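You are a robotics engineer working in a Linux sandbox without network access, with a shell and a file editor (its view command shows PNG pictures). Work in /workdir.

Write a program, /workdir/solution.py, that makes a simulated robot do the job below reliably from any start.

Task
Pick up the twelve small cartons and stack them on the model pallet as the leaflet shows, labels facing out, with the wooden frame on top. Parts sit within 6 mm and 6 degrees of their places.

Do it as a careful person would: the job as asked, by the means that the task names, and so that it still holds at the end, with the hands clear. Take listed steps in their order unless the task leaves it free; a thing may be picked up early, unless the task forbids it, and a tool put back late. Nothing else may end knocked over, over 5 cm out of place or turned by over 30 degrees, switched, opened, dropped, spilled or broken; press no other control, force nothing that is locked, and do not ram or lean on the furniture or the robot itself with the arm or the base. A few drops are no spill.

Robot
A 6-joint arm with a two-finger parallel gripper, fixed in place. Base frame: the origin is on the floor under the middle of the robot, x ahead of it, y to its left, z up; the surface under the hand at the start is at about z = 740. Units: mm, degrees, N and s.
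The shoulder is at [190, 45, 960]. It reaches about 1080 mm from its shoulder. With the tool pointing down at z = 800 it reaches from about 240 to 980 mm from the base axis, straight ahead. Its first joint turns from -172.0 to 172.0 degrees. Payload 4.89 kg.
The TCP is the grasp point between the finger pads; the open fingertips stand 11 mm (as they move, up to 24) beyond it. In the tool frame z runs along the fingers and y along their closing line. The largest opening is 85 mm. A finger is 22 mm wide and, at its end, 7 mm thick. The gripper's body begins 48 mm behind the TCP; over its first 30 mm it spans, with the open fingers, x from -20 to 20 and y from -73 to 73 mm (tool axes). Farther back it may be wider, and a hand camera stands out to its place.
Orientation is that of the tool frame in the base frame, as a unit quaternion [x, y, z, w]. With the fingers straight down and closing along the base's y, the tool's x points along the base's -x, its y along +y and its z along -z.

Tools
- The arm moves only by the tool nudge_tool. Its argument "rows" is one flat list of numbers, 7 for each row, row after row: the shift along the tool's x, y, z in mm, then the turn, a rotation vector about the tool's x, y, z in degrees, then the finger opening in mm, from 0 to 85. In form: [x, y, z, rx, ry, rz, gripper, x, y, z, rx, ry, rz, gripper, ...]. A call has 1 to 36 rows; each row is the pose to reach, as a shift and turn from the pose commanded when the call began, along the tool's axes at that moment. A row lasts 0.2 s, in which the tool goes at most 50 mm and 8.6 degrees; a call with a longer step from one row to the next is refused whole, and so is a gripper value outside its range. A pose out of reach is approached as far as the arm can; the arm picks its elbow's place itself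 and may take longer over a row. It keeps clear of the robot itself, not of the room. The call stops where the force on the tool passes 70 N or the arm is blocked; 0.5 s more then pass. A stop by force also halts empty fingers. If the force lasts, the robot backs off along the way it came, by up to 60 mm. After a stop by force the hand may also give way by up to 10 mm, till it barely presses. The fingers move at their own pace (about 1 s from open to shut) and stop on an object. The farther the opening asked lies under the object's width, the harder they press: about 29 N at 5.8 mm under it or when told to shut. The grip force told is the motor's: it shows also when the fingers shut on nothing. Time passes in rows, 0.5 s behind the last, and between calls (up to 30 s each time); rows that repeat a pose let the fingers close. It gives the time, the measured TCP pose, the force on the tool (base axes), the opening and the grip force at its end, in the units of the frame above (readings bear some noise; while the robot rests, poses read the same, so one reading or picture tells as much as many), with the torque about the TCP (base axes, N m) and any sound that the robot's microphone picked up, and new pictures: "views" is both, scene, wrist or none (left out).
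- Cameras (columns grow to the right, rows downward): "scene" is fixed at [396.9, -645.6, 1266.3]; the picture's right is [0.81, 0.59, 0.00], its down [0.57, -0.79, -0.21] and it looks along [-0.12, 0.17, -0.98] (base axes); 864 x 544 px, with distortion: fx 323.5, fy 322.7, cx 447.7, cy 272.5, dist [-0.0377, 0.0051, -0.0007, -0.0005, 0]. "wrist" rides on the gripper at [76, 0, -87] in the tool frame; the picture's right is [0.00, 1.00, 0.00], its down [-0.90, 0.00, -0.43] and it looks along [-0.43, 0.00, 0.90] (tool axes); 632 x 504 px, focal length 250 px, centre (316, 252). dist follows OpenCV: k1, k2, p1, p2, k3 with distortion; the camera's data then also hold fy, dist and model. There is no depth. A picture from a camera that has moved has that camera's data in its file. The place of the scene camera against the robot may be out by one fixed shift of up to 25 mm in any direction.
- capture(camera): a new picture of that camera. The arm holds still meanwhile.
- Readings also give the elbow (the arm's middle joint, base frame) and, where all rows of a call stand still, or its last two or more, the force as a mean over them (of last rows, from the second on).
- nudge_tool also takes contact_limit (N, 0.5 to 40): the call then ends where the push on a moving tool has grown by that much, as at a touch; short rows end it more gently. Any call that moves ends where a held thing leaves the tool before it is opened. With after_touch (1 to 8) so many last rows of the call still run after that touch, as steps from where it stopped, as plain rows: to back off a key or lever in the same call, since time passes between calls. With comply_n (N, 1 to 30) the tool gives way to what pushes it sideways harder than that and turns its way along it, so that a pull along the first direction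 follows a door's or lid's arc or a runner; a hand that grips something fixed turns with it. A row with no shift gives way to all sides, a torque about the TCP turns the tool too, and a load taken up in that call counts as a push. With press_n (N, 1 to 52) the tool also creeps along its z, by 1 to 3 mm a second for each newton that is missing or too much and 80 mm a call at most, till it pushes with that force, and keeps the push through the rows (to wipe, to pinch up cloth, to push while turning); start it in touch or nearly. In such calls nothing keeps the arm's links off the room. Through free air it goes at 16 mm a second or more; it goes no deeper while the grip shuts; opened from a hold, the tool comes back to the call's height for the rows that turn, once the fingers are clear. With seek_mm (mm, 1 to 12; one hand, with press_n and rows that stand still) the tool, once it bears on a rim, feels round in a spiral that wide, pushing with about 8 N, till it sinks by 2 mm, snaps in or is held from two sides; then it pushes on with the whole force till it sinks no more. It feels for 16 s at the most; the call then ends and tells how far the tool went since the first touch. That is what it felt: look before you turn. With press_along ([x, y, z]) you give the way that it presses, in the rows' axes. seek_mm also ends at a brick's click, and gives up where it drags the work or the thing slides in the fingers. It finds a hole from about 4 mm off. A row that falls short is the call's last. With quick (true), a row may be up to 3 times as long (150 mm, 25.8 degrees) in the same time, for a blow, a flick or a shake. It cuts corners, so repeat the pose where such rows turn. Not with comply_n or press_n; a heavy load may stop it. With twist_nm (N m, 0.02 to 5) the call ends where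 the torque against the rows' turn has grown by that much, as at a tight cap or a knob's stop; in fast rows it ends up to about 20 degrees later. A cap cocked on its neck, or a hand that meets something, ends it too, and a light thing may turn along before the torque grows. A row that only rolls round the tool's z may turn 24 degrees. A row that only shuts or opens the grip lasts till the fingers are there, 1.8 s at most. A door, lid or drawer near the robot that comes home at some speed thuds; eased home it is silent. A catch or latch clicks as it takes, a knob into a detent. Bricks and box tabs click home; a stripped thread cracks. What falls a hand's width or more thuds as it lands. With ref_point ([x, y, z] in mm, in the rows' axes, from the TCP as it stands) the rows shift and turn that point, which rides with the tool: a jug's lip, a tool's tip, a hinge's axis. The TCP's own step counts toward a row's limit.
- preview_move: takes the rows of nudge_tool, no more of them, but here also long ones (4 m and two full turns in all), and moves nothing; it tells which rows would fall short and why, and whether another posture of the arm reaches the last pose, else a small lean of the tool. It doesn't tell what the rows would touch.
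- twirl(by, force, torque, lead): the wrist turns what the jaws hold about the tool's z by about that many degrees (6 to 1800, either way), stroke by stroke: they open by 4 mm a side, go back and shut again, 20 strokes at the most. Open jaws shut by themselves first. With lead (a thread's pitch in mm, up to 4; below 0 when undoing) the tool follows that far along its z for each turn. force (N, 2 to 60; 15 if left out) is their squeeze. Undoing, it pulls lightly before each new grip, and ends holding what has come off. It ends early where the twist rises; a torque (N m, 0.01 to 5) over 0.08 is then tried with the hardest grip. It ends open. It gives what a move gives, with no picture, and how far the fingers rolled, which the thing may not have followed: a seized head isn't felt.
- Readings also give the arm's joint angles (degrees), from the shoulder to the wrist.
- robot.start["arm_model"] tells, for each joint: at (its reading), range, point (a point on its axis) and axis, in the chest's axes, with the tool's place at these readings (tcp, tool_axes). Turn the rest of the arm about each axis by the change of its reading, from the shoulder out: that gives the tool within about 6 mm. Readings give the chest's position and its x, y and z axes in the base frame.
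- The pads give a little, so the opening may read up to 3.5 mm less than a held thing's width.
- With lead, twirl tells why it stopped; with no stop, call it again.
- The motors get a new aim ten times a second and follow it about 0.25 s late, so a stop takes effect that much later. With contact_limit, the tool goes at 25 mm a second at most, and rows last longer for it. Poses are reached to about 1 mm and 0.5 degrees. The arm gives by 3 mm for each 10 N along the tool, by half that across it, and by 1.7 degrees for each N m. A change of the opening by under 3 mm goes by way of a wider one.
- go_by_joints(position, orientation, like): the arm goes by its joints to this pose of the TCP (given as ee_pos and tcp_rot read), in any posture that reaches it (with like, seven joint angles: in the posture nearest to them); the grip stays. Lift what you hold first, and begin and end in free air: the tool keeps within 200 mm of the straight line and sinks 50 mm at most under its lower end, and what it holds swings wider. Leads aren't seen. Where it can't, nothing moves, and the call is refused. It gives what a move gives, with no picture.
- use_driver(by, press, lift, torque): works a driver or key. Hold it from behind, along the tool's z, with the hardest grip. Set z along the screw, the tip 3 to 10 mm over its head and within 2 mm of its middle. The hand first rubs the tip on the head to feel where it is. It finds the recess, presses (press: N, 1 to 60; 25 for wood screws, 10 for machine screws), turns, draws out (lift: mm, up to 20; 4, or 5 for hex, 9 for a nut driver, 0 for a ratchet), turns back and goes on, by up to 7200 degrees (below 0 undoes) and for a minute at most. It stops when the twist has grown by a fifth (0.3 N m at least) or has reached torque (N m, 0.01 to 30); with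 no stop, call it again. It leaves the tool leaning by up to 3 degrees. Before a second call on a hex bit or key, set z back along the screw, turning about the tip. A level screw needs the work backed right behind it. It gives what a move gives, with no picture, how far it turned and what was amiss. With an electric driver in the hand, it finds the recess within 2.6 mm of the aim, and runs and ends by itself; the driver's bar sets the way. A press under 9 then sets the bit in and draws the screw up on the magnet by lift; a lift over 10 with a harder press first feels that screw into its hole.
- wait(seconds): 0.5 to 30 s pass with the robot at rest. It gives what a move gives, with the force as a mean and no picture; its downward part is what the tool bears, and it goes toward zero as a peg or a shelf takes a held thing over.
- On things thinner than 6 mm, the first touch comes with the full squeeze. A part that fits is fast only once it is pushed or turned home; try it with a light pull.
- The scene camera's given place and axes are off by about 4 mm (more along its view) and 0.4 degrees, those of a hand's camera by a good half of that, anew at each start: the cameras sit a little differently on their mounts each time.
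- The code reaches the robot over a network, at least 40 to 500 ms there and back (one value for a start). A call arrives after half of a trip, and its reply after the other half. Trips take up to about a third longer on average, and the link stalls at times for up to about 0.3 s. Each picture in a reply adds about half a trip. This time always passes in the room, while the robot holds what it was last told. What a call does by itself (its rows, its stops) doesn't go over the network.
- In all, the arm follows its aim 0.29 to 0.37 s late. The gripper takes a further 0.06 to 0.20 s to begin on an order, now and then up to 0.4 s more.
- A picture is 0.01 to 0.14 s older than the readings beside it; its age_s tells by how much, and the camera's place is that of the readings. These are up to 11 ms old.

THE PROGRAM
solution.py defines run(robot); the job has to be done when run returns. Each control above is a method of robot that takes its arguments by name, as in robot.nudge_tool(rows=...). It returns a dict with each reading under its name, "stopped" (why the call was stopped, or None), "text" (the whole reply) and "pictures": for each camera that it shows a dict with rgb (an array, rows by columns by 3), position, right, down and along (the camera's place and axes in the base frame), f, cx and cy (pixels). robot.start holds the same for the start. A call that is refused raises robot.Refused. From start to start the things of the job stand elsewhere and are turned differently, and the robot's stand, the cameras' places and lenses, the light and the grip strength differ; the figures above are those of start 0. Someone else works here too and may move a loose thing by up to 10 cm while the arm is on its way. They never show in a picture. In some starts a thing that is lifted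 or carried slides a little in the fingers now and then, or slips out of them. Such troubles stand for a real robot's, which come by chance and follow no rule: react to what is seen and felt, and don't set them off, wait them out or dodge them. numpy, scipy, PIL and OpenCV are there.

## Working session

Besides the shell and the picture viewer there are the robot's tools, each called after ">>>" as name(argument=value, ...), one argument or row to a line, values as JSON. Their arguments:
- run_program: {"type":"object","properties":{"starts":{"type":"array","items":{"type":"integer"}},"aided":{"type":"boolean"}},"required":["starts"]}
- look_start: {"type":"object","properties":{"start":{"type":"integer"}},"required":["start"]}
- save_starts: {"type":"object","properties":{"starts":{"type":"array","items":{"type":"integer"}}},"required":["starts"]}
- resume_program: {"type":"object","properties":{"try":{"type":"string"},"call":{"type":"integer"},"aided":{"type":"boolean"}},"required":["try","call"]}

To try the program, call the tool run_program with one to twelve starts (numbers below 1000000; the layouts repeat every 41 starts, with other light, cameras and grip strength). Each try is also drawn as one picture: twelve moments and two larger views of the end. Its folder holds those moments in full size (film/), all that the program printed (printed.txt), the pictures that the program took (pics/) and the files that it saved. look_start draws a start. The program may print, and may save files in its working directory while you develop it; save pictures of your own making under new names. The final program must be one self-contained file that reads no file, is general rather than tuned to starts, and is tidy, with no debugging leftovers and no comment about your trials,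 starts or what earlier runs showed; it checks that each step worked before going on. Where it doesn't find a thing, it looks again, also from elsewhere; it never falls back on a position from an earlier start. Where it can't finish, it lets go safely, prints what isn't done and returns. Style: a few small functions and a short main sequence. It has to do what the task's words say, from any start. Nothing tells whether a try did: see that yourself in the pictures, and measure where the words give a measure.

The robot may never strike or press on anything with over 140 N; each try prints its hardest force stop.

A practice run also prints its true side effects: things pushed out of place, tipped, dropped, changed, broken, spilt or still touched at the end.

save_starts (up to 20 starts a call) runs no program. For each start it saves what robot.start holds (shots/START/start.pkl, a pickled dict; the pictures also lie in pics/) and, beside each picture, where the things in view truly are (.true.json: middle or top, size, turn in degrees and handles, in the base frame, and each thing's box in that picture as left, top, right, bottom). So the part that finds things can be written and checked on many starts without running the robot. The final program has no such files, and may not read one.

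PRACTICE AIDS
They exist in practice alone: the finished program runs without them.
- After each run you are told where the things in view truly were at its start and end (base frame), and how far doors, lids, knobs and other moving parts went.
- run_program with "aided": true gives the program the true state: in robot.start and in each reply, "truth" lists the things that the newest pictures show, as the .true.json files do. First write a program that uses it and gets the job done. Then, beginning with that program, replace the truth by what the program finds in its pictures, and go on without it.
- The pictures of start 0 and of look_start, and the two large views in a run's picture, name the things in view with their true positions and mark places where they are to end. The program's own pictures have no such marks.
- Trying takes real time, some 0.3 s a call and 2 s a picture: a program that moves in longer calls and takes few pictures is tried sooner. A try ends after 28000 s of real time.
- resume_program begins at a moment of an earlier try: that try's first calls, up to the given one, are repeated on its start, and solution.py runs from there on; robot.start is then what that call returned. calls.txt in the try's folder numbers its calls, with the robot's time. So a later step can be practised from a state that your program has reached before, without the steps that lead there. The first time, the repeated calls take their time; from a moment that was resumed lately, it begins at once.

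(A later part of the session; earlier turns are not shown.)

```bash
cd /workdir; cat dev/o1.txt dev/o2.txt | head -80; wc -l src/*.py; cat dev/build.sh; cat dev/tail.py
```

```text
1 51 1678 16s x:0 v:0 vo:0 vop:0
10 147 1254 12s x:0 v:0 vo:0 vop:0
10 227 652 11s x:20 v:- vo:- vop:-
10 365 991 12s x:2 v:0 vo:0 vop:0
11 94 1080 12s x:0 v:0 vo:0 vop:0
11 391 1573 17s x:-,- v:0,3 vo:0,3 vop:0,25
12 198 898 7s x:- v:- vo:- vop:-
12 333 1079 9s x:- v:- vo:- vop:-
12 397 1093 9s x:12,- v:1,- vo:2,- vop:-,-
12 488 911 9s x:- v:- vo:- vop:-
5 131 1055 10s x:1 v:0 vo:0 vop:0
5 195 988 11s x:- v:1 vo:1 vop:0
7 158 1225 11s x:- v:1 vo:1 vop:3
7 179 998 10s x:- v:- vo:- vop:-
7 313 1394 14s x:-,0 v:-,0 vo:-,0 vop:-,0
10 133 1359 14s x:0 v:0 vo:0 vop:0
10 220 1474 13s x:- v:0 vo:0 vop:4
10 307 1859 16s x:- v:- vo:- vop:-
10 486 564 8s x:0 v:0 vo:0 vop:0
11 124 988 10s x:0,- v:0,- vo:0,- vop:0,-
11 502 1220 13s x:0 v:0 vo:0 vop:0
12 275 1046 9s x:21 v:11 vo:- vop:-
12 376 1149 11s x:-,- v:3,- vo:6,- vop:-,-
12 404 1496 14s x:- v:- vo:- vop:-
12 495 1327 9s x:- v:- vo:- vop:-
5 150 1246 13s x:0 v:0 vo:0 vop:0
5 249 850 9s x:2 v:0 vo:0 vop:0
7 172 989 9s x:- v:- vo:- vop:-
7 213 1486 14s x:3,- v:1,0 vo:1,0 vop:2,0
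7 413 1397 16s x:-,0 v:-,0 vo:-,0 vop:-,0
  204 src/1_shapes.py
  196 src/2_vision.py
  106 src/3_arm.py
  230 src/4_cell.py
  149 src/5_plan.py
  151 src/6_work.py
 1036 total
#!/bin/bash
cd /workdir
for f in src/[1-6]_*.py; do cat $f; echo; done | cat -s | python -c "
import sys,re
s=sys.stdin.read().rstrip()+'\n'
s=re.sub(r'\n+(?=(def |class |@dataclass|@cache|# -----))',r'\n\n\n',s)
s=re.sub(r'(@dataclass\(eq=False\)|@cache)\n+',r'\1\n',s)
s=re.sub(r'(?<=\n)((?:def|class) .*\n(?:(?: .*)?\n)*? .*\n)\n(?=[A-Z])',r'\1\n\n',s)
sys.stdout.write(s)" > solution.py
if [ "$1" != final ]; then cat dev/tail.py >> solution.py; echo "_ONLY_SURVEY = $([ "$1" = survey ] && echo True || echo False)" >> solution.py; echo "_FAULTS, _SEED, _CAP = ${F:-0}, ${S:-0}, ${CAP:-1500}" >> solution.py; fi
python -c "import ast;ast.parse(open('solution.py').read())"; wc -l solution.py


# ================= development wrapper
import pickle, time, traceback
np.set_printoptions(precision=1, suppress=True, linewidth=200)
_LOG = []
import builtins
_F = open('debug.txt', 'w')
_SUM = []
def print(*a):
    builtins.print(*a, file=_F, flush=True)
    if str(a[0]).startswith(('Trying anew: the', 'Trying anew: no', 'Not', 'The tw', 'END', 'CAL', 'PUSH', 'RUM', 'FAULT', 'FINAL')): builtins.print(' '.join(map(str, a))[:170])
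class _Proxy:
    def __init__(s, r):
        s.r, s.start, s.Refused, s.last = r, r.start, r.Refused, r.start
    def __getattr__(s, name):
        def call(**k):
            r = s.last = getattr(s.r, name)(**k)
            d = {a: b for a, b in {**_C[0].arm.reading, **r}.items() if a != 'pictures'}
            d['tag'] = '/'.join(f.name for f in traceback.extract_stack()[:-1] if f.name in _NAMES)
            d['args'] = k
            d['cams'] = {c: {a: b for a, b in p.items() if a != 'rgb'} for c, p in (r.get('pictures') or {}).items()}
            c = _C[0]
            d['state'] = dict(things=[(t.shape.name, t.at, t.axes, t.grain, t.doubted) for t in c.things], mount=c.mount, table=c.table, held=c.held and (c.held.shape.name, c.held.at.copy(), c.held.axes), homes=c.homes)
            _LOG.append(d)
            if d['time_s'] > _CAP: raise RuntimeError('time cap')
            extra = [l[:140] for l in r['text'].split('\n') if any(w in l for w in ('reach', 'sound', 'thud', 'heard')) or 'stopped' in l and 'as was asked' not in l]
            if extra: print('  #', len(_LOG), r['time_s'], d['tag'], r['ee_pos'], r['opening'], r['force'], extra)
            return r
        return call
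_NAMES = {'survey', 'measure_pallet', 'search', 'approach', 'pick', 'put', 'push', 'let_go', 'rise', 'grip', 'visit'}
_C = []
_init = Cell.__init__
def _i(s, r): _init(s, r); _C[:] = [s]
Cell.__init__ = _i
def _truth(c, t):
    n = {'carton': 'small carton', 'frame': 'top frame', 'pallet': 'model pallet', 'leaflet': 'leaflet'}[t.shape.name]
    T = [x for x in c.arm.robot.last.get('truth', []) if x['name'] == n]
    if not T: return ''
    x = min(T, key=lambda x: norm(np.array(x['centre']) - t.at))
    m = 90 if t.shape is FRAME else 180 if t.shape is PALLET else 360
    return 'err %s %.1f tilt %s/%.0f' % (t.at - x['centre'] - 12 * Z * (t.shape is PALLET), (bearing(t.axes[:, 0]) - x['yaw'] + m / 2) % m - m / 2, x['tilt'], np.degrees(np.arccos(min(t.axes[2, 2], 1))))
_look = Cell.look
def _l(s, *a, **k):
    before = {t: t.at for t in s.things}; h = s.held; dbt = [t for t in s.things if t.doubted]
    try: return _look(s, *a, **k)
    finally:
        lost = ['%s%s' % (t.shape.name, t.at) for t in before if t not in s.things] + ['%s%s' % ('?' if t.doubted else 'back', t.at) for t in s.things if t.doubted != (t in dbt)]
        new = ['%s%s %s' % (t.shape.name, t.at, _truth(s, t)) for t in s.things if t not in before]
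        far = ['%s%s' % (t.at, t.at - before[t]) for t in s.things if t in before and norm(t.at - before[t]) > 10]
        if s.homes and (lost or new or far): print('  look', len(_LOG), 'LOST' * bool(lost), *lost, 'NEW' * bool(new), *new, 'MOVED' * bool(far), *far)
        elif not s.homes: print('  look', len(_LOG), s.arm.pose, 'lost', len(lost), 'new', len(new))
        if h and s.held: print('  held', len(_LOG), s.held.at - h.at, '%.1f' % offset(h, s.held)[1], _truth(s, s.held.riding_on(s.arm.hand)))
Cell.look = _l
def _wrap(name):
    f = globals()[name]
    def g(cell, job, *a):
        print(name.upper(), len(_LOG), _LOG[-1]['time_s'], job.thing.shape.name, job.pose, job.opening, job.held.at if name == 'pick' else job.shift, _truth(cell, job.thing))
        return f(cell, job, *a)
    globals()[name] = g
_wrap('pick'); _wrap('push')
_put = put
def put(cell, place, *a):
    ok = _put(cell, place, *a)
    t = min(cell.things, key=lambda t: norm(t.at - place.at))
    print('  put', len(_LOG), ok, *(('seen off', t.at - place.at, '%.1f' % offset(t, place)[1], 'grain %.1f' % t.grain, 'place', _truth(cell, place)) if ok else ()))
    return ok
_rum = Cell.rummage
def _r(s, shape, views, middle):
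    t0 = time.time(); ok = _rum(s, shape, views, middle); n = len(s.things) - ok
    print('RUMMAGE', len(_LOG), len(views), '%.0fs' % (time.time() - t0), *[(t.at, t.axes[2].round(2).tolist(), _truth(s, t)) for t in s.things[n:]])
    return ok
Cell.rummage = _r
_mp = measure_pallet
def measure_pallet(cell):
    _mp(cell); p = cell.all(PALLET)[0]
    print('CAL', len(_LOG), p.at, np.round(bearing(p.axes[:, 0]), 2), 'mount', np.round(cell.mount, 2).tolist(), _truth(cell, p), [len(cell.all(s)) for s in (CARTON, FRAME, LEAFLET)])
    if _ONLY_SURVEY: raise Setback('survey only')
_visit = Cell.visit
_FLT = dict(n=0, last=-9)
def _v(s, pose):
    """development only: let the held thing go over the load, to practise the recovery"""
    if s.held and _FAULTS:
        rng = _FLT.setdefault('rng', np.random.default_rng(int(abs(s.mount[0]) * 1e4) + _SEED))
        count = 12 - sum(t.shape is CARTON for t in pending(s)[1]) - (s.held.shape is CARTON)
        _FLT.setdefault('at', set(rng.choice(np.arange(1, 13), _FAULTS, replace=False)))
        p = s.all(PALLET)[0].at
        if count in _FLT['at'] and norm((pose[:3] - p)[:2]) < 110:
            _FLT['at'].remove(count)
            path = steps([s.arm.pose, *s.route(pose), pose], 20); r = rng.uniform(50, 140)
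            k = next((i for i, q in enumerate(path) if norm((q[:3] - p)[:2]) < r), len(path) - 1)
            k = max(k - 2, 0)
            if k > 3: s.arm.move(*path[:k - 3])
            hand = s.arm.hand; part = (path + [pose] * 8)[max(k - 3, 0):k + 6]; w = s.arm.opening
            rows = [[*q.at, *Rotation.from_matrix(q.axes).as_rotvec(degrees=True), w + 24 * (i >= min(k, 3))] for i, q in enumerate(hand_at(q).seen_from(hand) for q in part)]
            s.arm.reading = s.arm.robot.nudge_tool(rows=[float(x) for r_ in rows for x in r_])
            s.arm.grip(w); print('FAULT', len(_LOG), count, 'r %.0f' % r)
            raise Setback('fault')
    _visit(s, pose)
Cell.visit = _v
_run = run
def run(robot):
    t0 = time.time()
    try: _run(_Proxy(robot))
    finally:
        print('END', len(_LOG), _LOG and _LOG[-1]['time_s'], 'real %.0f cpu %.0f' % (time.time() - t0, time.process_time()))
        pickle.dump(_LOG, open('log.pkl', 'wb'))
```

```bash
cd /workdir; cat src/1_*.py src/2_*.py
```

```text
"""Stack twelve cartons on the model pallet as a pinwheel load and lay the frame on top.

Things are found by fitting their edges to pictures of the wrist camera, which is first
calibrated on the pallet. Every move is planned from the latest poses and checked by sight
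and touch. Units are mm, degrees and N. A tool pose is [x, y, z, yaw, pitch]: the yaw is that of
the camera's side, and the pitch swings the fingertips toward that side.
"""
from collections import namedtuple
from contextlib import suppress
from copy import copy
from dataclasses import dataclass, replace
from functools import cache
from itertools import combinations, dropwhile, islice, pairwise, product

import cv2
import numpy as np
from scipy.spatial.transform import Rotation

X, Y, Z = np.eye(3)
TABLE_GUESS = 740.0
WARM, YELLOW, BRIGHT = range(3)          # the channels in which edges are sought


# ---------------------------------------------------------------- shapes and places

def spin(vector):
    """The rotation matrix of a rotation vector."""
    return cv2.Rodrigues(np.radians(np.array(vector, float)))[0]


def wrap(angle):
    return (angle + 180) % 360 - 180


def bearing(vector):
    return np.degrees(np.arctan2(vector[1], vector[0]))


def norm(vector):
    return np.linalg.norm(vector, axis=-1)


EDGE = [(name, float, 3) for name in ("point", "run", "out", "face", "other_face")]
EDGE += [("channel", int), ("contrast", float), ("rim", bool)]


def edge(start, end, out, faces, channel, contrast, spacing=5, rim=False):
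    """Samples of a line across which the channel falls by the contrast, going outward.

    They show where just one of its faces is turned to the camera. A rim shows only against the table."""
    start, run = np.array(start, float), np.subtract(end, start)
    count = max(round(norm(run) / spacing), 1)
    return [(start + run * (i + 0.5) / count, run / norm(run), out, *[*faces, 0][:2], channel, contrast, rim)
            for i in range(count)]


def outline(half, contrast, hole=False):
    """The rims of a block, or those of an upright hole through it."""
    edges = []
    for (a, b), sign_a, sign_b in product(combinations(np.eye(3), 2), (-1, 1), (-1, 1)):
        middle, run = (sign_a * a + sign_b * b) * half, np.cross(a, b) * half
        faces = [sign_a * a * (-1 if hole else 1), sign_b * b]
        if b[2] or not hole:
            edges += edge(middle - run, middle + run, sum(faces), faces, WARM, contrast, 8, rim=True)
    return edges


class Shape:
    """Blocks (lowest and highest corner) that fill a thing, and the edges that show of it."""

    def __init__(self, name, blocks, edges=(), spacing=10):
        self.name = name
        low, high = np.array(blocks, float).transpose(1, 0, 2)
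        self.middles, self.halves = (low + high) / 2, abs(high - low) / 2
        self.half = abs(np.array(blocks)).max((0, 1))
        self.edges = np.array(list(edges), EDGE).view(np.recarray)
        skin = []
        for middle, half in zip(self.middles, self.halves):
            grid = np.array(list(product(*[np.linspace(-1, 1, int(2 * h / spacing) + 2) for h in half])))
            skin += [middle, middle + half * grid[abs(grid).max(1) == 1]]
        self.skin = np.vstack(skin)


def carton_shape():
    """The label is on the -y side; its yellow head folds over onto the top, beside the tape."""
    edges = outline([49, 24.4, 19.2], 0.2)
    edges += edge([-20, -10.8, 21], [20, -10.8, 21], Y, [Z], YELLOW, 0.18, 3)
    edges += edge([-20, -25.4, 20.6], [20, -25.4, 20.6], Z - Y, [Z, -Y], YELLOW, 0.18, 3)
    edges += edge([-20, -25, 11], [20, -25, 11], -Z, [-Y], YELLOW, 0.18)
    for side in (-1, 1):
        edges += edge([20.2 * side, -25, 21], [20.2 * side, -11, 21], side * X, [Z], YELLOW, 0.18, 2)
        edges += edge([20.2 * side, -25, 11], [20.2 * side, -25, 20], side * X, [-Y], YELLOW, 0.18, 3)
        edges += edge([50 * side, -6, 7], [50 * side, 6, 7], -Z, [side * X + 0.15 * Z], BRIGHT, 0.17, 1.5)
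    for start, end, y in ((-47, 47, 7.8), (-47, -23, -7.8), (23, 47, -7.8)):
        edges += edge([start, y, 21.3], [end, y, 21.3], Y * np.sign(y), [Z], BRIGHT, 0.17)
    return Shape("carton", [([-50, -25, -21], [50, 25, 21])], edges)


def frame_shape():
    bars = [(spin(Z * yaw) @ [-76, -76, -8], spin(Z * yaw) @ [52, -52, 8]) for yaw in range(0, 360, 90)]
    return Shape("frame", bars, outline([76, 76, 8], 0.18) + outline([52, 52, 8], 0.18, hole=True))


def pallet_shape():
    """The origin is the middle of the deck. Its five boards show against the orange holder below."""
    edges, holder = [], np.array([104.7, 94.7, 0])
    for sign in (-1, 1):
        for out, run in ((sign * X, Y), (sign * Y, X)):
            middle = out * holder - 24.5 * Z
            edges += edge(middle - run * holder, middle + run * holder, out, [(out + Z) * 0.7], WARM, 0.5, 20)
        edges += edge([-78, 80.4 * sign, 0], [78, 80.4 * sign, 0], sign * Y, [sign * Y, sign * Y + 0.35 * Z], WARM, -0.35)
        for y in np.linspace(-67, 67, 5):
            edges += edge([80.3 * sign, y - 11, 0], [80.3 * sign, y + 11, 0], sign * X, [sign * X, sign * X + 0.7 * Z],
                          WARM, -0.35)
            if y * sign < 60:
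                edges += edge([-55, y + 13.2 * sign, 0], [55, y + 13.2 * sign, 0], sign * Y, [Z, sign * Y], BRIGHT, 0.5, 8)
    return Shape("pallet", [([-80, -80, -27], [80, 80, 0]), ([-104, -94, -27], [104, 94, -14])], edges, 40)


def leaflet_shape():
    """The origin is the middle of the foot of its stand; y runs up the leaning sheet."""
    edges = edge([-210, 6, 1], [210, 6, 1], -Y, [Z], BRIGHT, 0.35, 14)
    for sign in (-1, 1):
        edges += edge([210 * sign, 6, 1], [210 * sign, 110, 1], sign * X, [Z], BRIGHT, 0.35, 3.5)
    return Shape("leaflet", [([-210, 0, -30], [210, 305, 0]), ([-210, 60, -150], [210, 200, 0])], edges, 60)


def fingertip(opening):
    """How far the fingertips stand beyond the TCP; the linkage swings them out as they shut."""
    return np.sqrt(57.5 ** 2 - (opening / 2 - 5.5) ** 2) - 33


@cache
def hand_shape(opening):
    y, tip = opening / 2, fingertip(opening)
    blocks = [([-20, -73, -95], [20, 73, -48]), ([-57, -40, -135], [40, 40, -83]), ([55, -16, -120], [101, 16, -83])]
    for side in (-1, 1):
        blocks += [([-11, side * y, tip - 38], [11, side * (y + 14), tip]),
                   ([-20, side * y, -48], [20, side * (y + 34), tip - 38])]
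    return Shape("hand", blocks, spacing=13)


CARTON, FRAME, PALLET, LEAFLET = carton_shape(), frame_shape(), pallet_shape(), leaflet_shape()
DECK_HEIGHT = 27
LEAFLET_SLOPE = 60


@dataclass(eq=False)
class Thing:
    """A shape at a place."""
    shape: Shape
    at: np.ndarray
    axes: np.ndarray
    grain: float = np.inf                # the size of a pixel in the picture that showed it there
    doubted: bool = False                # whether a later picture failed to show it there

    def world(self, points):
        return self.at + np.asarray(points) @ self.axes.T

    def moved(self, shift, turn=(0, 0, 0)):
        return replace(self, at=self.at + shift, axes=spin(turn) @ self.axes)

    def seen_from(self, other):
        return replace(self, at=(self.at - other.at) @ other.axes, axes=other.axes.T @ self.axes)

    def riding_on(self, other):
        return replace(self, at=other.world(self.at), axes=other.axes @ self.axes)

    @property
    def skin(self):
        return self.world(self.shape.skin)


def offset(thing, other):
    """How far two poses of a thing lie apart, and by how many degrees; the frame fits any way round."""
    turn = thing.axes.T @ other.axes
    if thing.shape is FRAME:
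        cosine = abs(turn).max(1).sum()
    else:
        cosine = np.trace(turn)
    return norm(thing.at - other.at), np.degrees(np.arccos(np.clip((cosine - 1) / 2, -1, 1)))


def blocks_of(things):
    """Middles, axes and half sizes of all blocks of these things."""
    return (np.vstack([t.world(t.shape.middles) for t in things]),
            np.array([t.axes for t in things for _ in t.shape.halves]),
            np.vstack([t.shape.halves for t in things]))


def gaps(points, things):
    """The room between each point and the nearest thing; negative where the point is inside one."""
    middle = points.mean(0)
    spread = norm(points - middle).max()
    things = [t for t in things if norm(t.at - middle) < spread + norm(t.shape.half) + 90]
    if not things:
        return np.full(len(points), np.inf)
    middles, axes, halves = blocks_of(things)
    beyond = abs((points - middles[:, None]) @ axes) - halves[:, None]
    return (norm(np.maximum(beyond, 0)) + np.minimum(beyond.max(-1), 0)).min(0)


def gap(points, things):
    return gaps(points, things).min()

# ---------------------------------------------------------------- seeing

Sighting = namedtuple("Sighting", "thing match shown support")
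FLAT, FREE = np.array([1, 1, 0, 0, 0, 1]), np.ones(6)       # which of three shifts and three turns a fit may use


class View:
    """A picture as three channels that shade hardly changes, with its camera and the hand before it."""

    def __init__(self, picture, hand=None):
        rgb = np.ascontiguousarray(picture["rgb"], np.float32)
        self.focal = np.array([picture["f"], picture.get("fy", picture["f"])], float)
        self.centre = np.array([picture["cx"], picture["cy"]], float) - 0.5
        if picture.get("dist") is not None:
            lens = np.vstack([np.c_[np.diag(self.focal), self.centre], Z])
            rgb = cv2.undistort(rgb, lens, np.array(picture["dist"], float))
        red, green, blue = cv2.split(cv2.GaussianBlur(rgb, (0, 0), 0.7))
        total = red + green + blue + 30
        warm = (red - blue) / total
        warm -= np.percentile(warm, 20)
        self.channels = np.vstack([warm, (2 * green - red - blue) / total, np.log(green + 10)])
        self.size = np.array(green.shape[::-1])
        self.given = (np.array(picture["position"], float),
                      np.array([picture["right"], picture["down"], picture["along"]], float))
        self.hand = [hand] if hand else []
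        self.adjust(np.zeros(6))

    def adjust(self, mount):
        """Correct the camera's given place by a shift and a turn in its own axes."""
        position, axes = self.given
        self.position, self.axes = position + mount[:3] @ axes, spin(mount[3:]) @ axes
        return self

    def pixels(self, points):
        local = (points - self.position) @ self.axes.T
        return local[..., :2] / np.maximum(local[..., 2:], 1) * self.focal + self.centre

    def holds(self, points):
        pixels = self.pixels(points)
        return ((pixels > 3) & (pixels < self.size - 4)).all(-1)

    def pixel_size(self, point):
        return norm(point - self.position) / self.focal[0]

    def grain(self, point):
        """The length of a pixel on a level surface at the point; a flat view counts for nothing."""
        steepness = (self.position - point)[2] / norm(self.position - point)
        return self.pixel_size(point) / steepness if steepness > 0.5 else np.inf

    def read(self, columns, rows, channel):
        rows = np.clip(rows, 0, self.size[1] - 1) + np.float32(channel * self.size[1])
        return cv2.remap(self.channels, np.float32(columns), np.float32(rows), cv2.INTER_LINEAR,
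                         borderMode=cv2.BORDER_REPLICATE)

    def warm(self, points):
        """Whether the points show browner than the table does."""
        return self.read(*self.pixels(points).T[:, :, None], WARM)[:, 0] > 0.09 if len(points) else np.zeros(0, bool)

    def first_hit(self, points, things):
        """Where the sight line to each point first meets a thing, as a share of the way to the point."""
        if not things:
            return np.full(len(points), np.inf)
        middles, axes, halves = blocks_of(things)
        start, run = (self.position - middles[:, None]) @ axes, (points - self.position) @ axes + 1e-9
        sides = np.stack([(-halves[:, None] - start) / run, (halves[:, None] - start) / run])
        enter, leave = sides.min(0).max(-1), sides.max(0).min(-1)
        return np.where((enter < leave) & (enter > 0), enter, np.inf).min(0)


def shown_edges(view, thing, others):
    """The edge samples that the view should show, and their share of those turned toward it."""
    edges = thing.shape.edges
    points = thing.world(edges.point)
    sight = (view.position - points) @ thing.axes
    facing, other_facing = ((face * sight).sum(1) / norm(sight) for face in (edges.face, edges.other_face))
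    turned = np.where(edges.other_face.any(1), facing * other_facing < 0, facing > 0.3)
    hit = view.first_hit(points, others)
    backed = edges.rim & np.isfinite(hit)
    blended = edges.rim & ~backed & view.warm(thing.world(edges.point + 3 * view.pixel_size(thing.at) * edges.out))
    shown = turned & ~blended & view.holds(points) & (view.first_hit(points, view.hand) > 0.99) & (hit > 1 - 6 / norm(sight))
    return edges[shown & ~backed], shown.sum() / max(turned.sum(), 1)


def find_edges(view, thing, edges, reach):
    """Search across each edge sample; gives the pixels found, the normals there and how sure each is."""
    pixels, ahead, outside = (view.pixels(thing.world(edges.point + step)) for step in (0, edges.run, edges.out))
    normals = (ahead - pixels)[:, ::-1] * [1, -1]
    normals *= (np.sign((normals * (outside - pixels)).sum(1)) / (norm(normals) + 1e-9))[:, None]
    reach = max(reach / view.pixel_size(thing.at), 2.5)
    steps = np.arange(-np.ceil(reach) - 3, np.ceil(reach) + 3.1, 0.5)
    line = pixels[:, None] + normals[:, None] * steps[:, None]
    profile = view.read(line[..., 0], line[..., 1], edges.channel[:, None])
    fall, steps = (profile[:, :-6] - profile[:, 6:]) / edges.contrast[:, None], steps[3:-3]
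    best = 3 + (np.minimum(fall, 1.5) * (1 - 0.4 * abs(steps) / reach))[:, 3:-3].argmax(1)
    rows, around = np.arange(len(edges))[:, None], best[:, None] + np.arange(-3, 4)
    peak = fall[rows, around].max(1)
    weight = np.maximum(fall[rows, around] - 0.6 * peak[:, None], 1e-9)
    shift = (steps[around] * weight).sum(1) / weight.sum(1)
    return pixels + normals * shift[:, None], normals, np.clip(4 * peak - 1, 0, 1)


def misfit(view, thing, edges, found):
    """How far each found edge lies off the thing's own, in pixels or, close by, in mm; rounded rims count less."""
    pixels, normals, _ = found
    miss = ((view.pixels(thing.world(edges.point)) - pixels) * normals).sum(1)
    return miss * np.where(edges.rim, 0.5, 1) * min(view.pixel_size(thing.at), 1)


def solve(residuals, weights, spread, scale):
    """A robust least-squares step; spread says how far each unknown may be expected to go."""
    free = np.diag(spread * 1.0)[spread > 0]
    base = residuals(0 * free[0])
    slope = np.array([(residuals(step * 0.01) - base) / 0.01 for step in free])
    x = np.zeros(len(free))
    for width in scale * np.array([4, 2, 1, 1, 1]):
        pull = slope * weights / (1 + ((base + x @ slope) / width) ** 2)
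        x = np.linalg.solve(pull @ slope.T + np.eye(len(x)), -pull @ base)
    return x @ free


def fit(thing, views, others, free=FLAT, axes=np.eye(3), reaches=(8, 5, 3, 2)):
    """Draw a pose onto the edges in the views. The sighting tells what share of its edges were met."""
    for reach in (*reaches, 0):
        shown = [(view, *shown_edges(view, thing, others)) for view in views]
        seen = [(view, edges, find_edges(view, thing, edges, reach)) for view, edges, _ in shown if len(edges)]
        if sum(len(edges) for _, edges, _ in seen) < 15:
            return Sighting(thing, 0, 0, 0)
        sure = np.concatenate([found[2] for _, _, found in seen])

        def residuals(x):
            trial = thing.moved(axes @ x[:3], axes @ x[3:])
            return np.concatenate([misfit(view, trial, edges, found) for view, edges, found in seen])

        if reach:
            x = solve(residuals, sure, 5 * free, max(reach / 4, 0.6))
            thing = thing.moved(axes @ x[:3], axes @ x[3:])
    met = sure * (abs(residuals(np.zeros(6))) < 1.1)
    channels = np.concatenate([edges.channel for _, edges, _ in seen])
    weakest = min(met[channels == c].mean() for c in range(3) if (channels == c).sum() >= 5)
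    grain = min(view.grain(thing.at) for view, _, _ in seen)
    return Sighting(replace(thing, grain=grain), (met.mean() + weakest) / 2, max(share for _, _, share in shown),
                    (3 * met - 2).sum())


def sweep(shape, views, places, attitudes, probe=5):
    """The poses among these places and attitudes whose edges best suit the views, best first."""
    places = places[np.any([view.holds(places) for view in views], axis=0)]
    if not len(places):
        return
    edges = shape.edges[::2]
    scores = np.zeros((len(attitudes), len(places)))
    for view in views:
        inside = view.holds(places)
        middles = np.float32((places[inside] - view.position) @ view.axes.T)
        for score, axes in zip(scores, attitudes * bool(inside.any())):
            sides = []
            for step in (-probe, probe):
                arms = np.float32((edges.point + step * edges.out) @ (view.axes @ axes).T)
                depth = np.maximum(middles[:, 2:] + arms[:, 2], 1)
                sides.append(view.read(*[(middles[:, i:i + 1] + arms[:, i]) / depth * float(view.focal[i])
                                         + float(view.centre[i]) for i in (0, 1)], edges.channel))
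            score[inside] += np.clip((sides[0] - sides[1]) / np.float32(edges.contrast), -1, 1).sum(1)
    best, attitude = scores.max(0), scores.argmax(0)
    while best.max() > 0.15 * len(edges):
        i = best.argmax()
        yield Thing(shape, places[i], attitudes[attitude[i]])
        best[norm(places - places[i]) < 25] = 0


def places_around(middle, radius, z, spacing=8):
    steps = np.arange(-radius, radius + 1, spacing)
    places = np.array(np.meshgrid(middle[0] + steps, middle[1] + steps, [z])).reshape(3, -1).T
    return places[norm(places[:, :2] - middle[:2]) <= radius]


def headings(span, step, axes=np.eye(3)):
    return [spin(Z * yaw) @ axes for yaw in np.arange(0, span, step)]


def calibrate(pallet, views, others):
    """Fit the pallet's pose and the error of the camera's mount together to views from all sides."""
    mount = np.zeros(6)
    for reach in (7, 5, 3, 2, 2):
        edges = [shown_edges(view.adjust(mount), pallet, others)[0] for view in views]
        seen = [(view, own, find_edges(view, pallet, own, reach)) for view, own in zip(views, edges) if len(own)]
        sure = np.concatenate([found[2] for _, _, found in seen])

        def residuals(x):
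            trial = pallet.moved(x[:3], x[3:6])
            return np.concatenate([misfit(view.adjust(mount + x[6:]), trial, own, found) for view, own, found in seen])

        x = solve(residuals, sure, np.array([9, 9, 9, 0, 0, 5, 3, 3, 3, 0.5, 0.5, 0.5]), max(reach / 4, 0.5))
        pallet, mount = pallet.moved(x[:3], x[3:6]), mount + x[6:]
    return pallet, mount, np.mean(sure * (abs(residuals(np.zeros(12))) < 1.1))
```

```bash
cd /workdir; cat src/3_*.py src/4_*.py
```

```text
# ---------------------------------------------------------------- moving

SHOULDER = np.array([60, 0, 960])        # where the axes of the first two joints cross


class Setback(Exception):
    """A step went otherwise than planned."""


def tool_axes(pose):
    return spin(Z * pose[3]) @ np.diag([1, -1, -1]) @ spin(Y * pose[4])


def hand_at(pose, opening=0):
    return Thing(hand_shape(round(opening)), pose[:3], tool_axes(pose))


def posture(pose):
    """The angles of the first and the last joint at a pose, and the line from the wrist to the shoulder."""
    axes = tool_axes(pose)
    wrist = pose[:3] - 242 * axes[:, 2]
    first = bearing(wrist - SHOULDER) - np.degrees(np.arcsin(134 / max(norm((wrist - SHOULDER)[:2]), 134)))
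    side = spin(Z * first) @ Y
    link = np.cross(axes[:, 2], side) / norm(np.cross(axes[:, 2], side))
    joint = wrist - 100 * link
    return first, bearing(link @ axes * [-1, 1, 0]), [wrist, joint, joint - 134 * side, SHOULDER]


def in_reach(pose):
    """The robot's own column bounds the first joint on one side."""
    first, last, line = posture(pose)
    return -105 < first < 90 and abs(last) < 168 and 230 < norm(line[2] - SHOULDER) < 806


def tool_pose(at, axes):
    """The pose of these tool axes, its yaw counted so that no turn takes the last joint past its stop."""
    pose = np.array([*at, bearing(axes[:, 1]) + 90, np.degrees(np.arctan2(axes[2, 0], -axes[2, 2]))])
    first, last, _ = posture(pose)
    pose[3] += 360 * round((first + 180 - last - pose[3]) / 360)
    return pose


def aimed(at, yaw, pitch=0):
    return tool_pose(at, tool_axes([*at, yaw, pitch]))


def shifted(pose, shift):
    return pose + [*shift, 0, 0]


def steps(corners, step=45):
    """The poses, one for each row, of a path through the corners."""
    path = []
    for start, end in pairwise(corners):
        count = int(max(norm((end - start)[:3]) / step, norm((end - start)[3:]) / 7.5)) + 1
        path += list(np.linspace(start, end, count + 1)[1:])
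    return path


class Arm:
    def __init__(self, robot):
        self.robot, self.reading, self.opening = robot, robot.start, 85

    @property
    def hand(self):
        return Thing(hand_shape(round(self.reading["opening"])), np.array(self.reading["ee_pos"], float),
                     Rotation.from_quat(self.reading["tcp_rot"]).as_matrix())

    @property
    def pose(self):
        return tool_pose(self.hand.at, self.hand.axes)

    def send(self, rows, **options):
        self.reading = self.robot.nudge_tool(rows=[float(x) for row in rows for x in (*row, self.opening)], **options)
        stopped = self.reading["stopped"]
        if stopped and ("contact_limit" not in options or "left the tool" in stopped):
            raise Setback(stopped)
        return bool(stopped)

    def move(self, *corners, step=45, **options):
        """Go through these poses. Tells whether a touch ended the move."""
        path = steps([self.pose, *corners, corners[-1]], step)
        while path:
            hand, yaw = self.hand, self.pose[3]
            count = next((i for i, pose in enumerate(path[:36]) if abs(pose[3] - yaw) > 160), 36)
            part, path = [hand_at(pose).seen_from(hand) for pose in path[:count]], path[count:]
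            if self.send([[*p.at, *Rotation.from_matrix(p.axes).as_rotvec(degrees=True)] for p in part], **options):
                return True
            if np.any(np.array(offset(self.hand, part[-1].riding_on(hand))) > [15, 4]):
                raise Setback("the arm fell short")
        return False

    def grip(self, opening):
        """Set the fingers; gives the opening that they reached."""
        self.opening = min(opening, 85)
        self.send(np.zeros((1, 6)))
        return self.reading["opening"]

    def rise(self, height):
        """Go straight up, as far as that is in reach."""
        poses = [shifted(self.pose, Z * h) for h in np.linspace(height, 10, 8)]
        self.move(next(filter(in_reach, poses), poses[-1]))

    def view(self):
        return View(self.robot.capture(camera="wrist")["pictures"]["wrist"], self.hand)

# ---------------------------------------------------------------- knowing the table

WANTED = {CARTON: 12, FRAME: 1, PALLET: 1}
CLEAR, SURE, DOUBTFUL = 0.78, 0.62, 0.4  # matches that admit a new thing, confirm a pose and rule it out


def attitudes(shape, step):
    """The ways in which a thing may stand on the table."""
    if shape is LEAFLET:
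        return headings(360, step / 3, spin(X * LEAFLET_SLOPE))
    return headings({CARTON: 360, FRAME: 90, PALLET: 180}[shape], step)


class Cell:
    """The arm and what is known of the things around it."""

    def __init__(self, robot):
        self.arm = Arm(robot)
        self.things = []
        self.held = None                 # the thing in the hand, in the tool's frame
        self.table, self.mount = TABLE_GUESS, np.zeros(6)
        self.homes = []                  # places on the table where cartons have stood
        self.failures = []               # tool poses at which a grip or a push went wrong
        self.clues = []                  # where to look first for what is missing

    def all(self, shape):
        return [thing for thing in self.things if thing.shape is shape]

    def others(self, thing):
        return [other for other in self.things if other is not thing]

    def around(self, thing):
        """The other things, less the doubted ones whose place this one takes."""
        return [other for other in self.others(thing) if not other.doubted or gap(thing.skin, [other]) > -10]

    def certain(self):
        """The things that are not in doubt; what carries another is taken to be there."""
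        return [thing for thing in self.things if not thing.doubted or self.buried(thing)]

    def supposing(self, thing, moved):
        cell = copy(self)
        cell.things = self.others(thing) + [moved]
        return cell

    def missing(self):
        shapes = [thing.shape for thing in (*self.certain(), self.held) if thing]
        return [shape for shape, count in WANTED.items() if shapes.count(shape) < count]

    def buried(self, thing):
        return gap(thing.moved(15 * Z).skin, self.others(thing)) < -6

    def top(self):
        """The height of the highest thing that has to do with the load."""
        return max([self.table] + [thing.skin[:, 2].max() for thing in self.things if thing.shape is not LEAFLET])

    def standing(self, shape):
        """The height of a thing's origin when it stands on the table."""
        return self.table + (0 if shape is LEAFLET else shape.half[2])

    def look(self):
        """Take a picture; follow the known things in it, and add those that are new."""
        view = self.arm.view().adjust(self.mount)
        if self.held:
            self.follow_held(view)
            return view
        for thing in self.all(CARTON) + self.all(FRAME) + self.all(LEAFLET):
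            self.follow(thing, view)
        for shape in (PALLET, CARTON, FRAME, LEAFLET):
            if shape is CARTON or shape in self.missing() or not self.all(shape):
                self.discover(shape, view)
        return view

    def follow(self, thing, view):
        """Correct the pose of a thing that lies open to the view, or come to doubt it."""
        if view.grain(thing.at) > 3 or self.buried(thing):
            return
        found, match, shown, _ = fit(thing, [view], self.others(thing))
        if shown > 0.6 and match > SURE:
            thing.doubted = False
            if found.grain < 0.85 * thing.grain or max(offset(thing, found)) > 3 * found.grain:
                thing.at, thing.axes, thing.grain = found.at, found.axes, found.grain
        elif shown > 0.6 and match < DOUBTFUL and thing.shape is not LEAFLET:
            thing.doubted = True
            self.clues.append(thing.at)

    def follow_held(self, view):
        """Find how the thing has slid between the pads."""
        hand = self.arm.hand
        believed, free = self.held.riding_on(hand), np.array([1, 1, 1, self.held.shape is FRAME, 1, 0])
        starts = [believed.moved(hand.axes @ [x, 0, z], hand.axes[:, 1] * pitch)
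                  for x, z, pitch in product((0, -10, 10), (0, 10), (0, -12, 12))]
        best = fit(believed, [view], self.things, free, hand.axes)
        if best.match < CLEAR:
            best = max((fit(start, [view], self.things, free, hand.axes) for start in starts), key=lambda s: s.support)
        if best.match < DOUBTFUL:
            raise Setback("the thing in the hand does not show as it should")
        self.held = best.thing.seen_from(hand)

    def discover(self, shape, view):
        """Add the things of this shape that stand upright on the table."""
        z = self.standing(shape)
        places = places_around(view.position, 1.7 * (view.position[2] - z), z)
        places = places[view.holds(places)]
        places = places[(view.first_hit(places, self.certain() + view.hand) > 1)
                        & (view.warm(places) | (shape in (FRAME, LEAFLET)))]
        for guess in islice(sweep(shape, [view], places, attitudes(shape, 12)), 25 if shape is CARTON else 3):
            starts = [guess, guess.moved(0, Z * 180)] if shape is CARTON else [guess]
            self.admit([fit(start, [view], self.around(start)) for start in starts], CLEAR)

    def rummage(self, shape, views, middle):
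        """Add a thing that has fallen near a place: it may lie on any side, on others, and askew."""
        heights = np.arange(self.standing(shape), self.top() + 50, 10)
        places = np.vstack([places_around(middle, 170, z, 9) for z in heights])
        room = np.minimum(gaps(places, self.certain()), places[:, 2] - self.table)
        places = places[(room > shape.half[2] - 8) & (room < 58)]
        for view in views * (shape is CARTON):
            places = places[view.warm(places) | ~view.holds(places) | (view.first_hit(places, view.hand) < 1)]
        sides = [np.eye(3)] + [spin(turn) for turn in (90 * X, -90 * X, 180 * X, 90 * Y, -90 * Y) if shape is CARTON]
        leans = [spin(turn) for turn in (0 * X, 22 * X, -22 * X, 22 * Y, -22 * Y)]
        lies = [axes @ lean @ side for axes in attitudes(shape, 15) for lean in leans for side in sides]
        twins = [spin(X * roll) @ spin(Z * flip) for roll in range(0, 360, 90) for flip in (0, 180)]
        starts = [replace(guess, axes=guess.axes @ twin) for guess in islice(sweep(shape, views, places, lies), 8)
                  for twin in (twins if shape is CARTON else twins[:1])]
        reaches = (10, 8, 6, 4, 3, 2)
        return self.admit([fit(start, views, self.around(start), FREE, reaches=reaches) for start in starts], SURE)

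    def admit(self, sightings, least):
        """Add the best of these sightings that is clear enough and stands in no other thing's place."""
        for thing, match, shown, _ in sorted(sightings, key=lambda sighting: -sighting.support):
            wanted = thing.shape is CARTON or all(other.doubted for other in self.all(thing.shape))
            if wanted and match > least and shown > 0.6 and gap(thing.skin, self.certain()) > -10:
                self.things = self.around(thing) + [thing]
                return True
        return False

    def clearance(self, pose, opening, held=None, besides=None):
        """The least room around the arm, the hand and what it holds; none where the pose is out of reach."""
        if not in_reach(pose):
            return -np.inf
        hand, things = hand_at(pose, opening), self.others(besides)
        points = np.vstack([hand.skin, held.riding_on(hand).skin]) if held else hand.skin
        links = np.vstack([np.linspace(a, b, 12) for a, b in pairwise(posture(pose)[2])])
        return min(gap(points, things), points[:, 2].min() - self.table + 3, gap(links, things) - 60)

    def route(self, end):
        """The corners of the lowest free way to a pose."""
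        start, opening = self.arm.pose, max(self.arm.opening, self.arm.reading["opening"])
        margin = min(15, *(self.clearance(pose, opening, self.held) - 2 for pose in (end, start) if in_reach(pose)), 15)
        for bend, rise, share in product((0, 0.2), range(0, 300, 20), (0, 0.3)):
            corners = [start + share * (end - start), end - share * (end - start)]
            for corner in corners:
                corner[:2] += bend * (SHOULDER - corner[:3])[:2]
                corner[2] = max(corner[2], min(start[2], end[2]) + rise)
            path = steps([start, *corners, end], 25)
            path = dropwhile(lambda pose: not in_reach(start) and not in_reach(pose), path)
            if all(self.clearance(pose, opening, self.held) > margin for pose in path):
                return [*corners, end]
        raise Setback("no way is free")

    def visit(self, pose):
        """Go to a pose and look; while a thing's place is unknown, feel the way there."""
        guard = {"contact_limit": 8} if self.missing() else {}
        if self.arm.move(*self.route(pose), **guard):
            raise Setback("the hand met something on its way")
        self.look()

    def glance(self, poses):
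        """A view from the first of these high poses that the open hand can get to, if any."""
        self.arm.opening = 85
        for pose in poses:
            with suppress(Setback):
                if self.clearance(pose, 85) > 20:
                    self.arm.move(*self.route(pose))
                    return self.look()
        return None


def survey(cell):
    """Look over the table from high up, outward from the middle of what is known, until all is found."""
    cell.arm.rise(max(cell.table + 350 - cell.arm.pose[2], 10))
    stations = list(product((620, 790, 440), range(-88, 89, 22)))
    while stations and (cell.missing() or not cell.all(LEAFLET)):
        middle = bearing(np.mean([thing.at for thing in cell.things] or [cell.arm.hand.at], axis=0) - SHOULDER)
        radius, angle = min(stations, key=lambda s: abs(s[1] - middle) + 20 * (s[0] != 620))
        if abs(angle - middle) > 60:
            break
        stations.remove((radius, angle))
        at = SHOULDER + spin(Z * angle) @ [radius, 0, cell.table + 350 - SHOULDER[2]]
        cell.glance([aimed(at, angle + 180)])


def views_around(cell, middle, stances):
    """Pictures of a place for each stance: a turn from the robot's side, a pitch, a step aside, a distance."""
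    views = []
    for turn, pitch, aside, distance in stances:
        yaw = bearing(SHOULDER - middle) + turn
        at = middle + tool_axes([0, 0, 0, yaw, pitch]) @ [0.2 * distance - 40, aside, -distance]
        views.append(cell.glance(aimed(at + pull * (SHOULDER - at) * [1, 1, 0], yaw, pitch) for pull in (0, 0.1, 0.2, 0.3)))
    return [view for view in views if view]


def measure_pallet(cell):
    """Find the pallet's pose, the table's height and the camera's mount from close by."""
    stances = [(0, 0, 80, 140), (-100, -25, 0, 120), (-100, 15, 0, 130), (0, 0, -80, 120), (100, 15, 0, 130),
               (100, -25, 0, 120)]
    if PALLET in cell.missing():
        raise Setback("the pallet is nowhere to be seen")
    pallet, = cell.all(PALLET)
    views = views_around(cell, pallet.at, stances)
    found, mount, match = calibrate(pallet, views, cell.others(pallet))
    if len(views) < 3 or match < DOUBTFUL:
        raise Setback("the pallet does not show clearly")
    for thing in cell.things:
        thing.at, thing.grain = thing.at + Z * (found.at[2] - DECK_HEIGHT - cell.table), np.inf
    pallet.at, pallet.axes, cell.mount, cell.table = found.at, found.axes, mount, found.at[2] - DECK_HEIGHT
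    cell.homes = [carton.at for carton in cell.all(CARTON)]


def search(cell):
    """Look for what is missing from several sides around each clue, however it may lie, then all over the table."""
    clues = cell.clues[::-1] + [cell.all(PALLET)[0].at]
    while clues and cell.missing():
        middle = np.array([*clues[0][:2], max(cell.table + 40, cell.top() - 80)])
        clues = [clue for clue in clues if norm((clue - middle)[:2]) > 110]
        views = views_around(cell, middle, [(0, 0, 0, 210), (-90, -10, 0, 210), (90, -10, 0, 210)])
        while views and any(cell.rummage(shape, views, middle) for shape in cell.missing()):
            continue
    if cell.missing():
        survey(cell)
```

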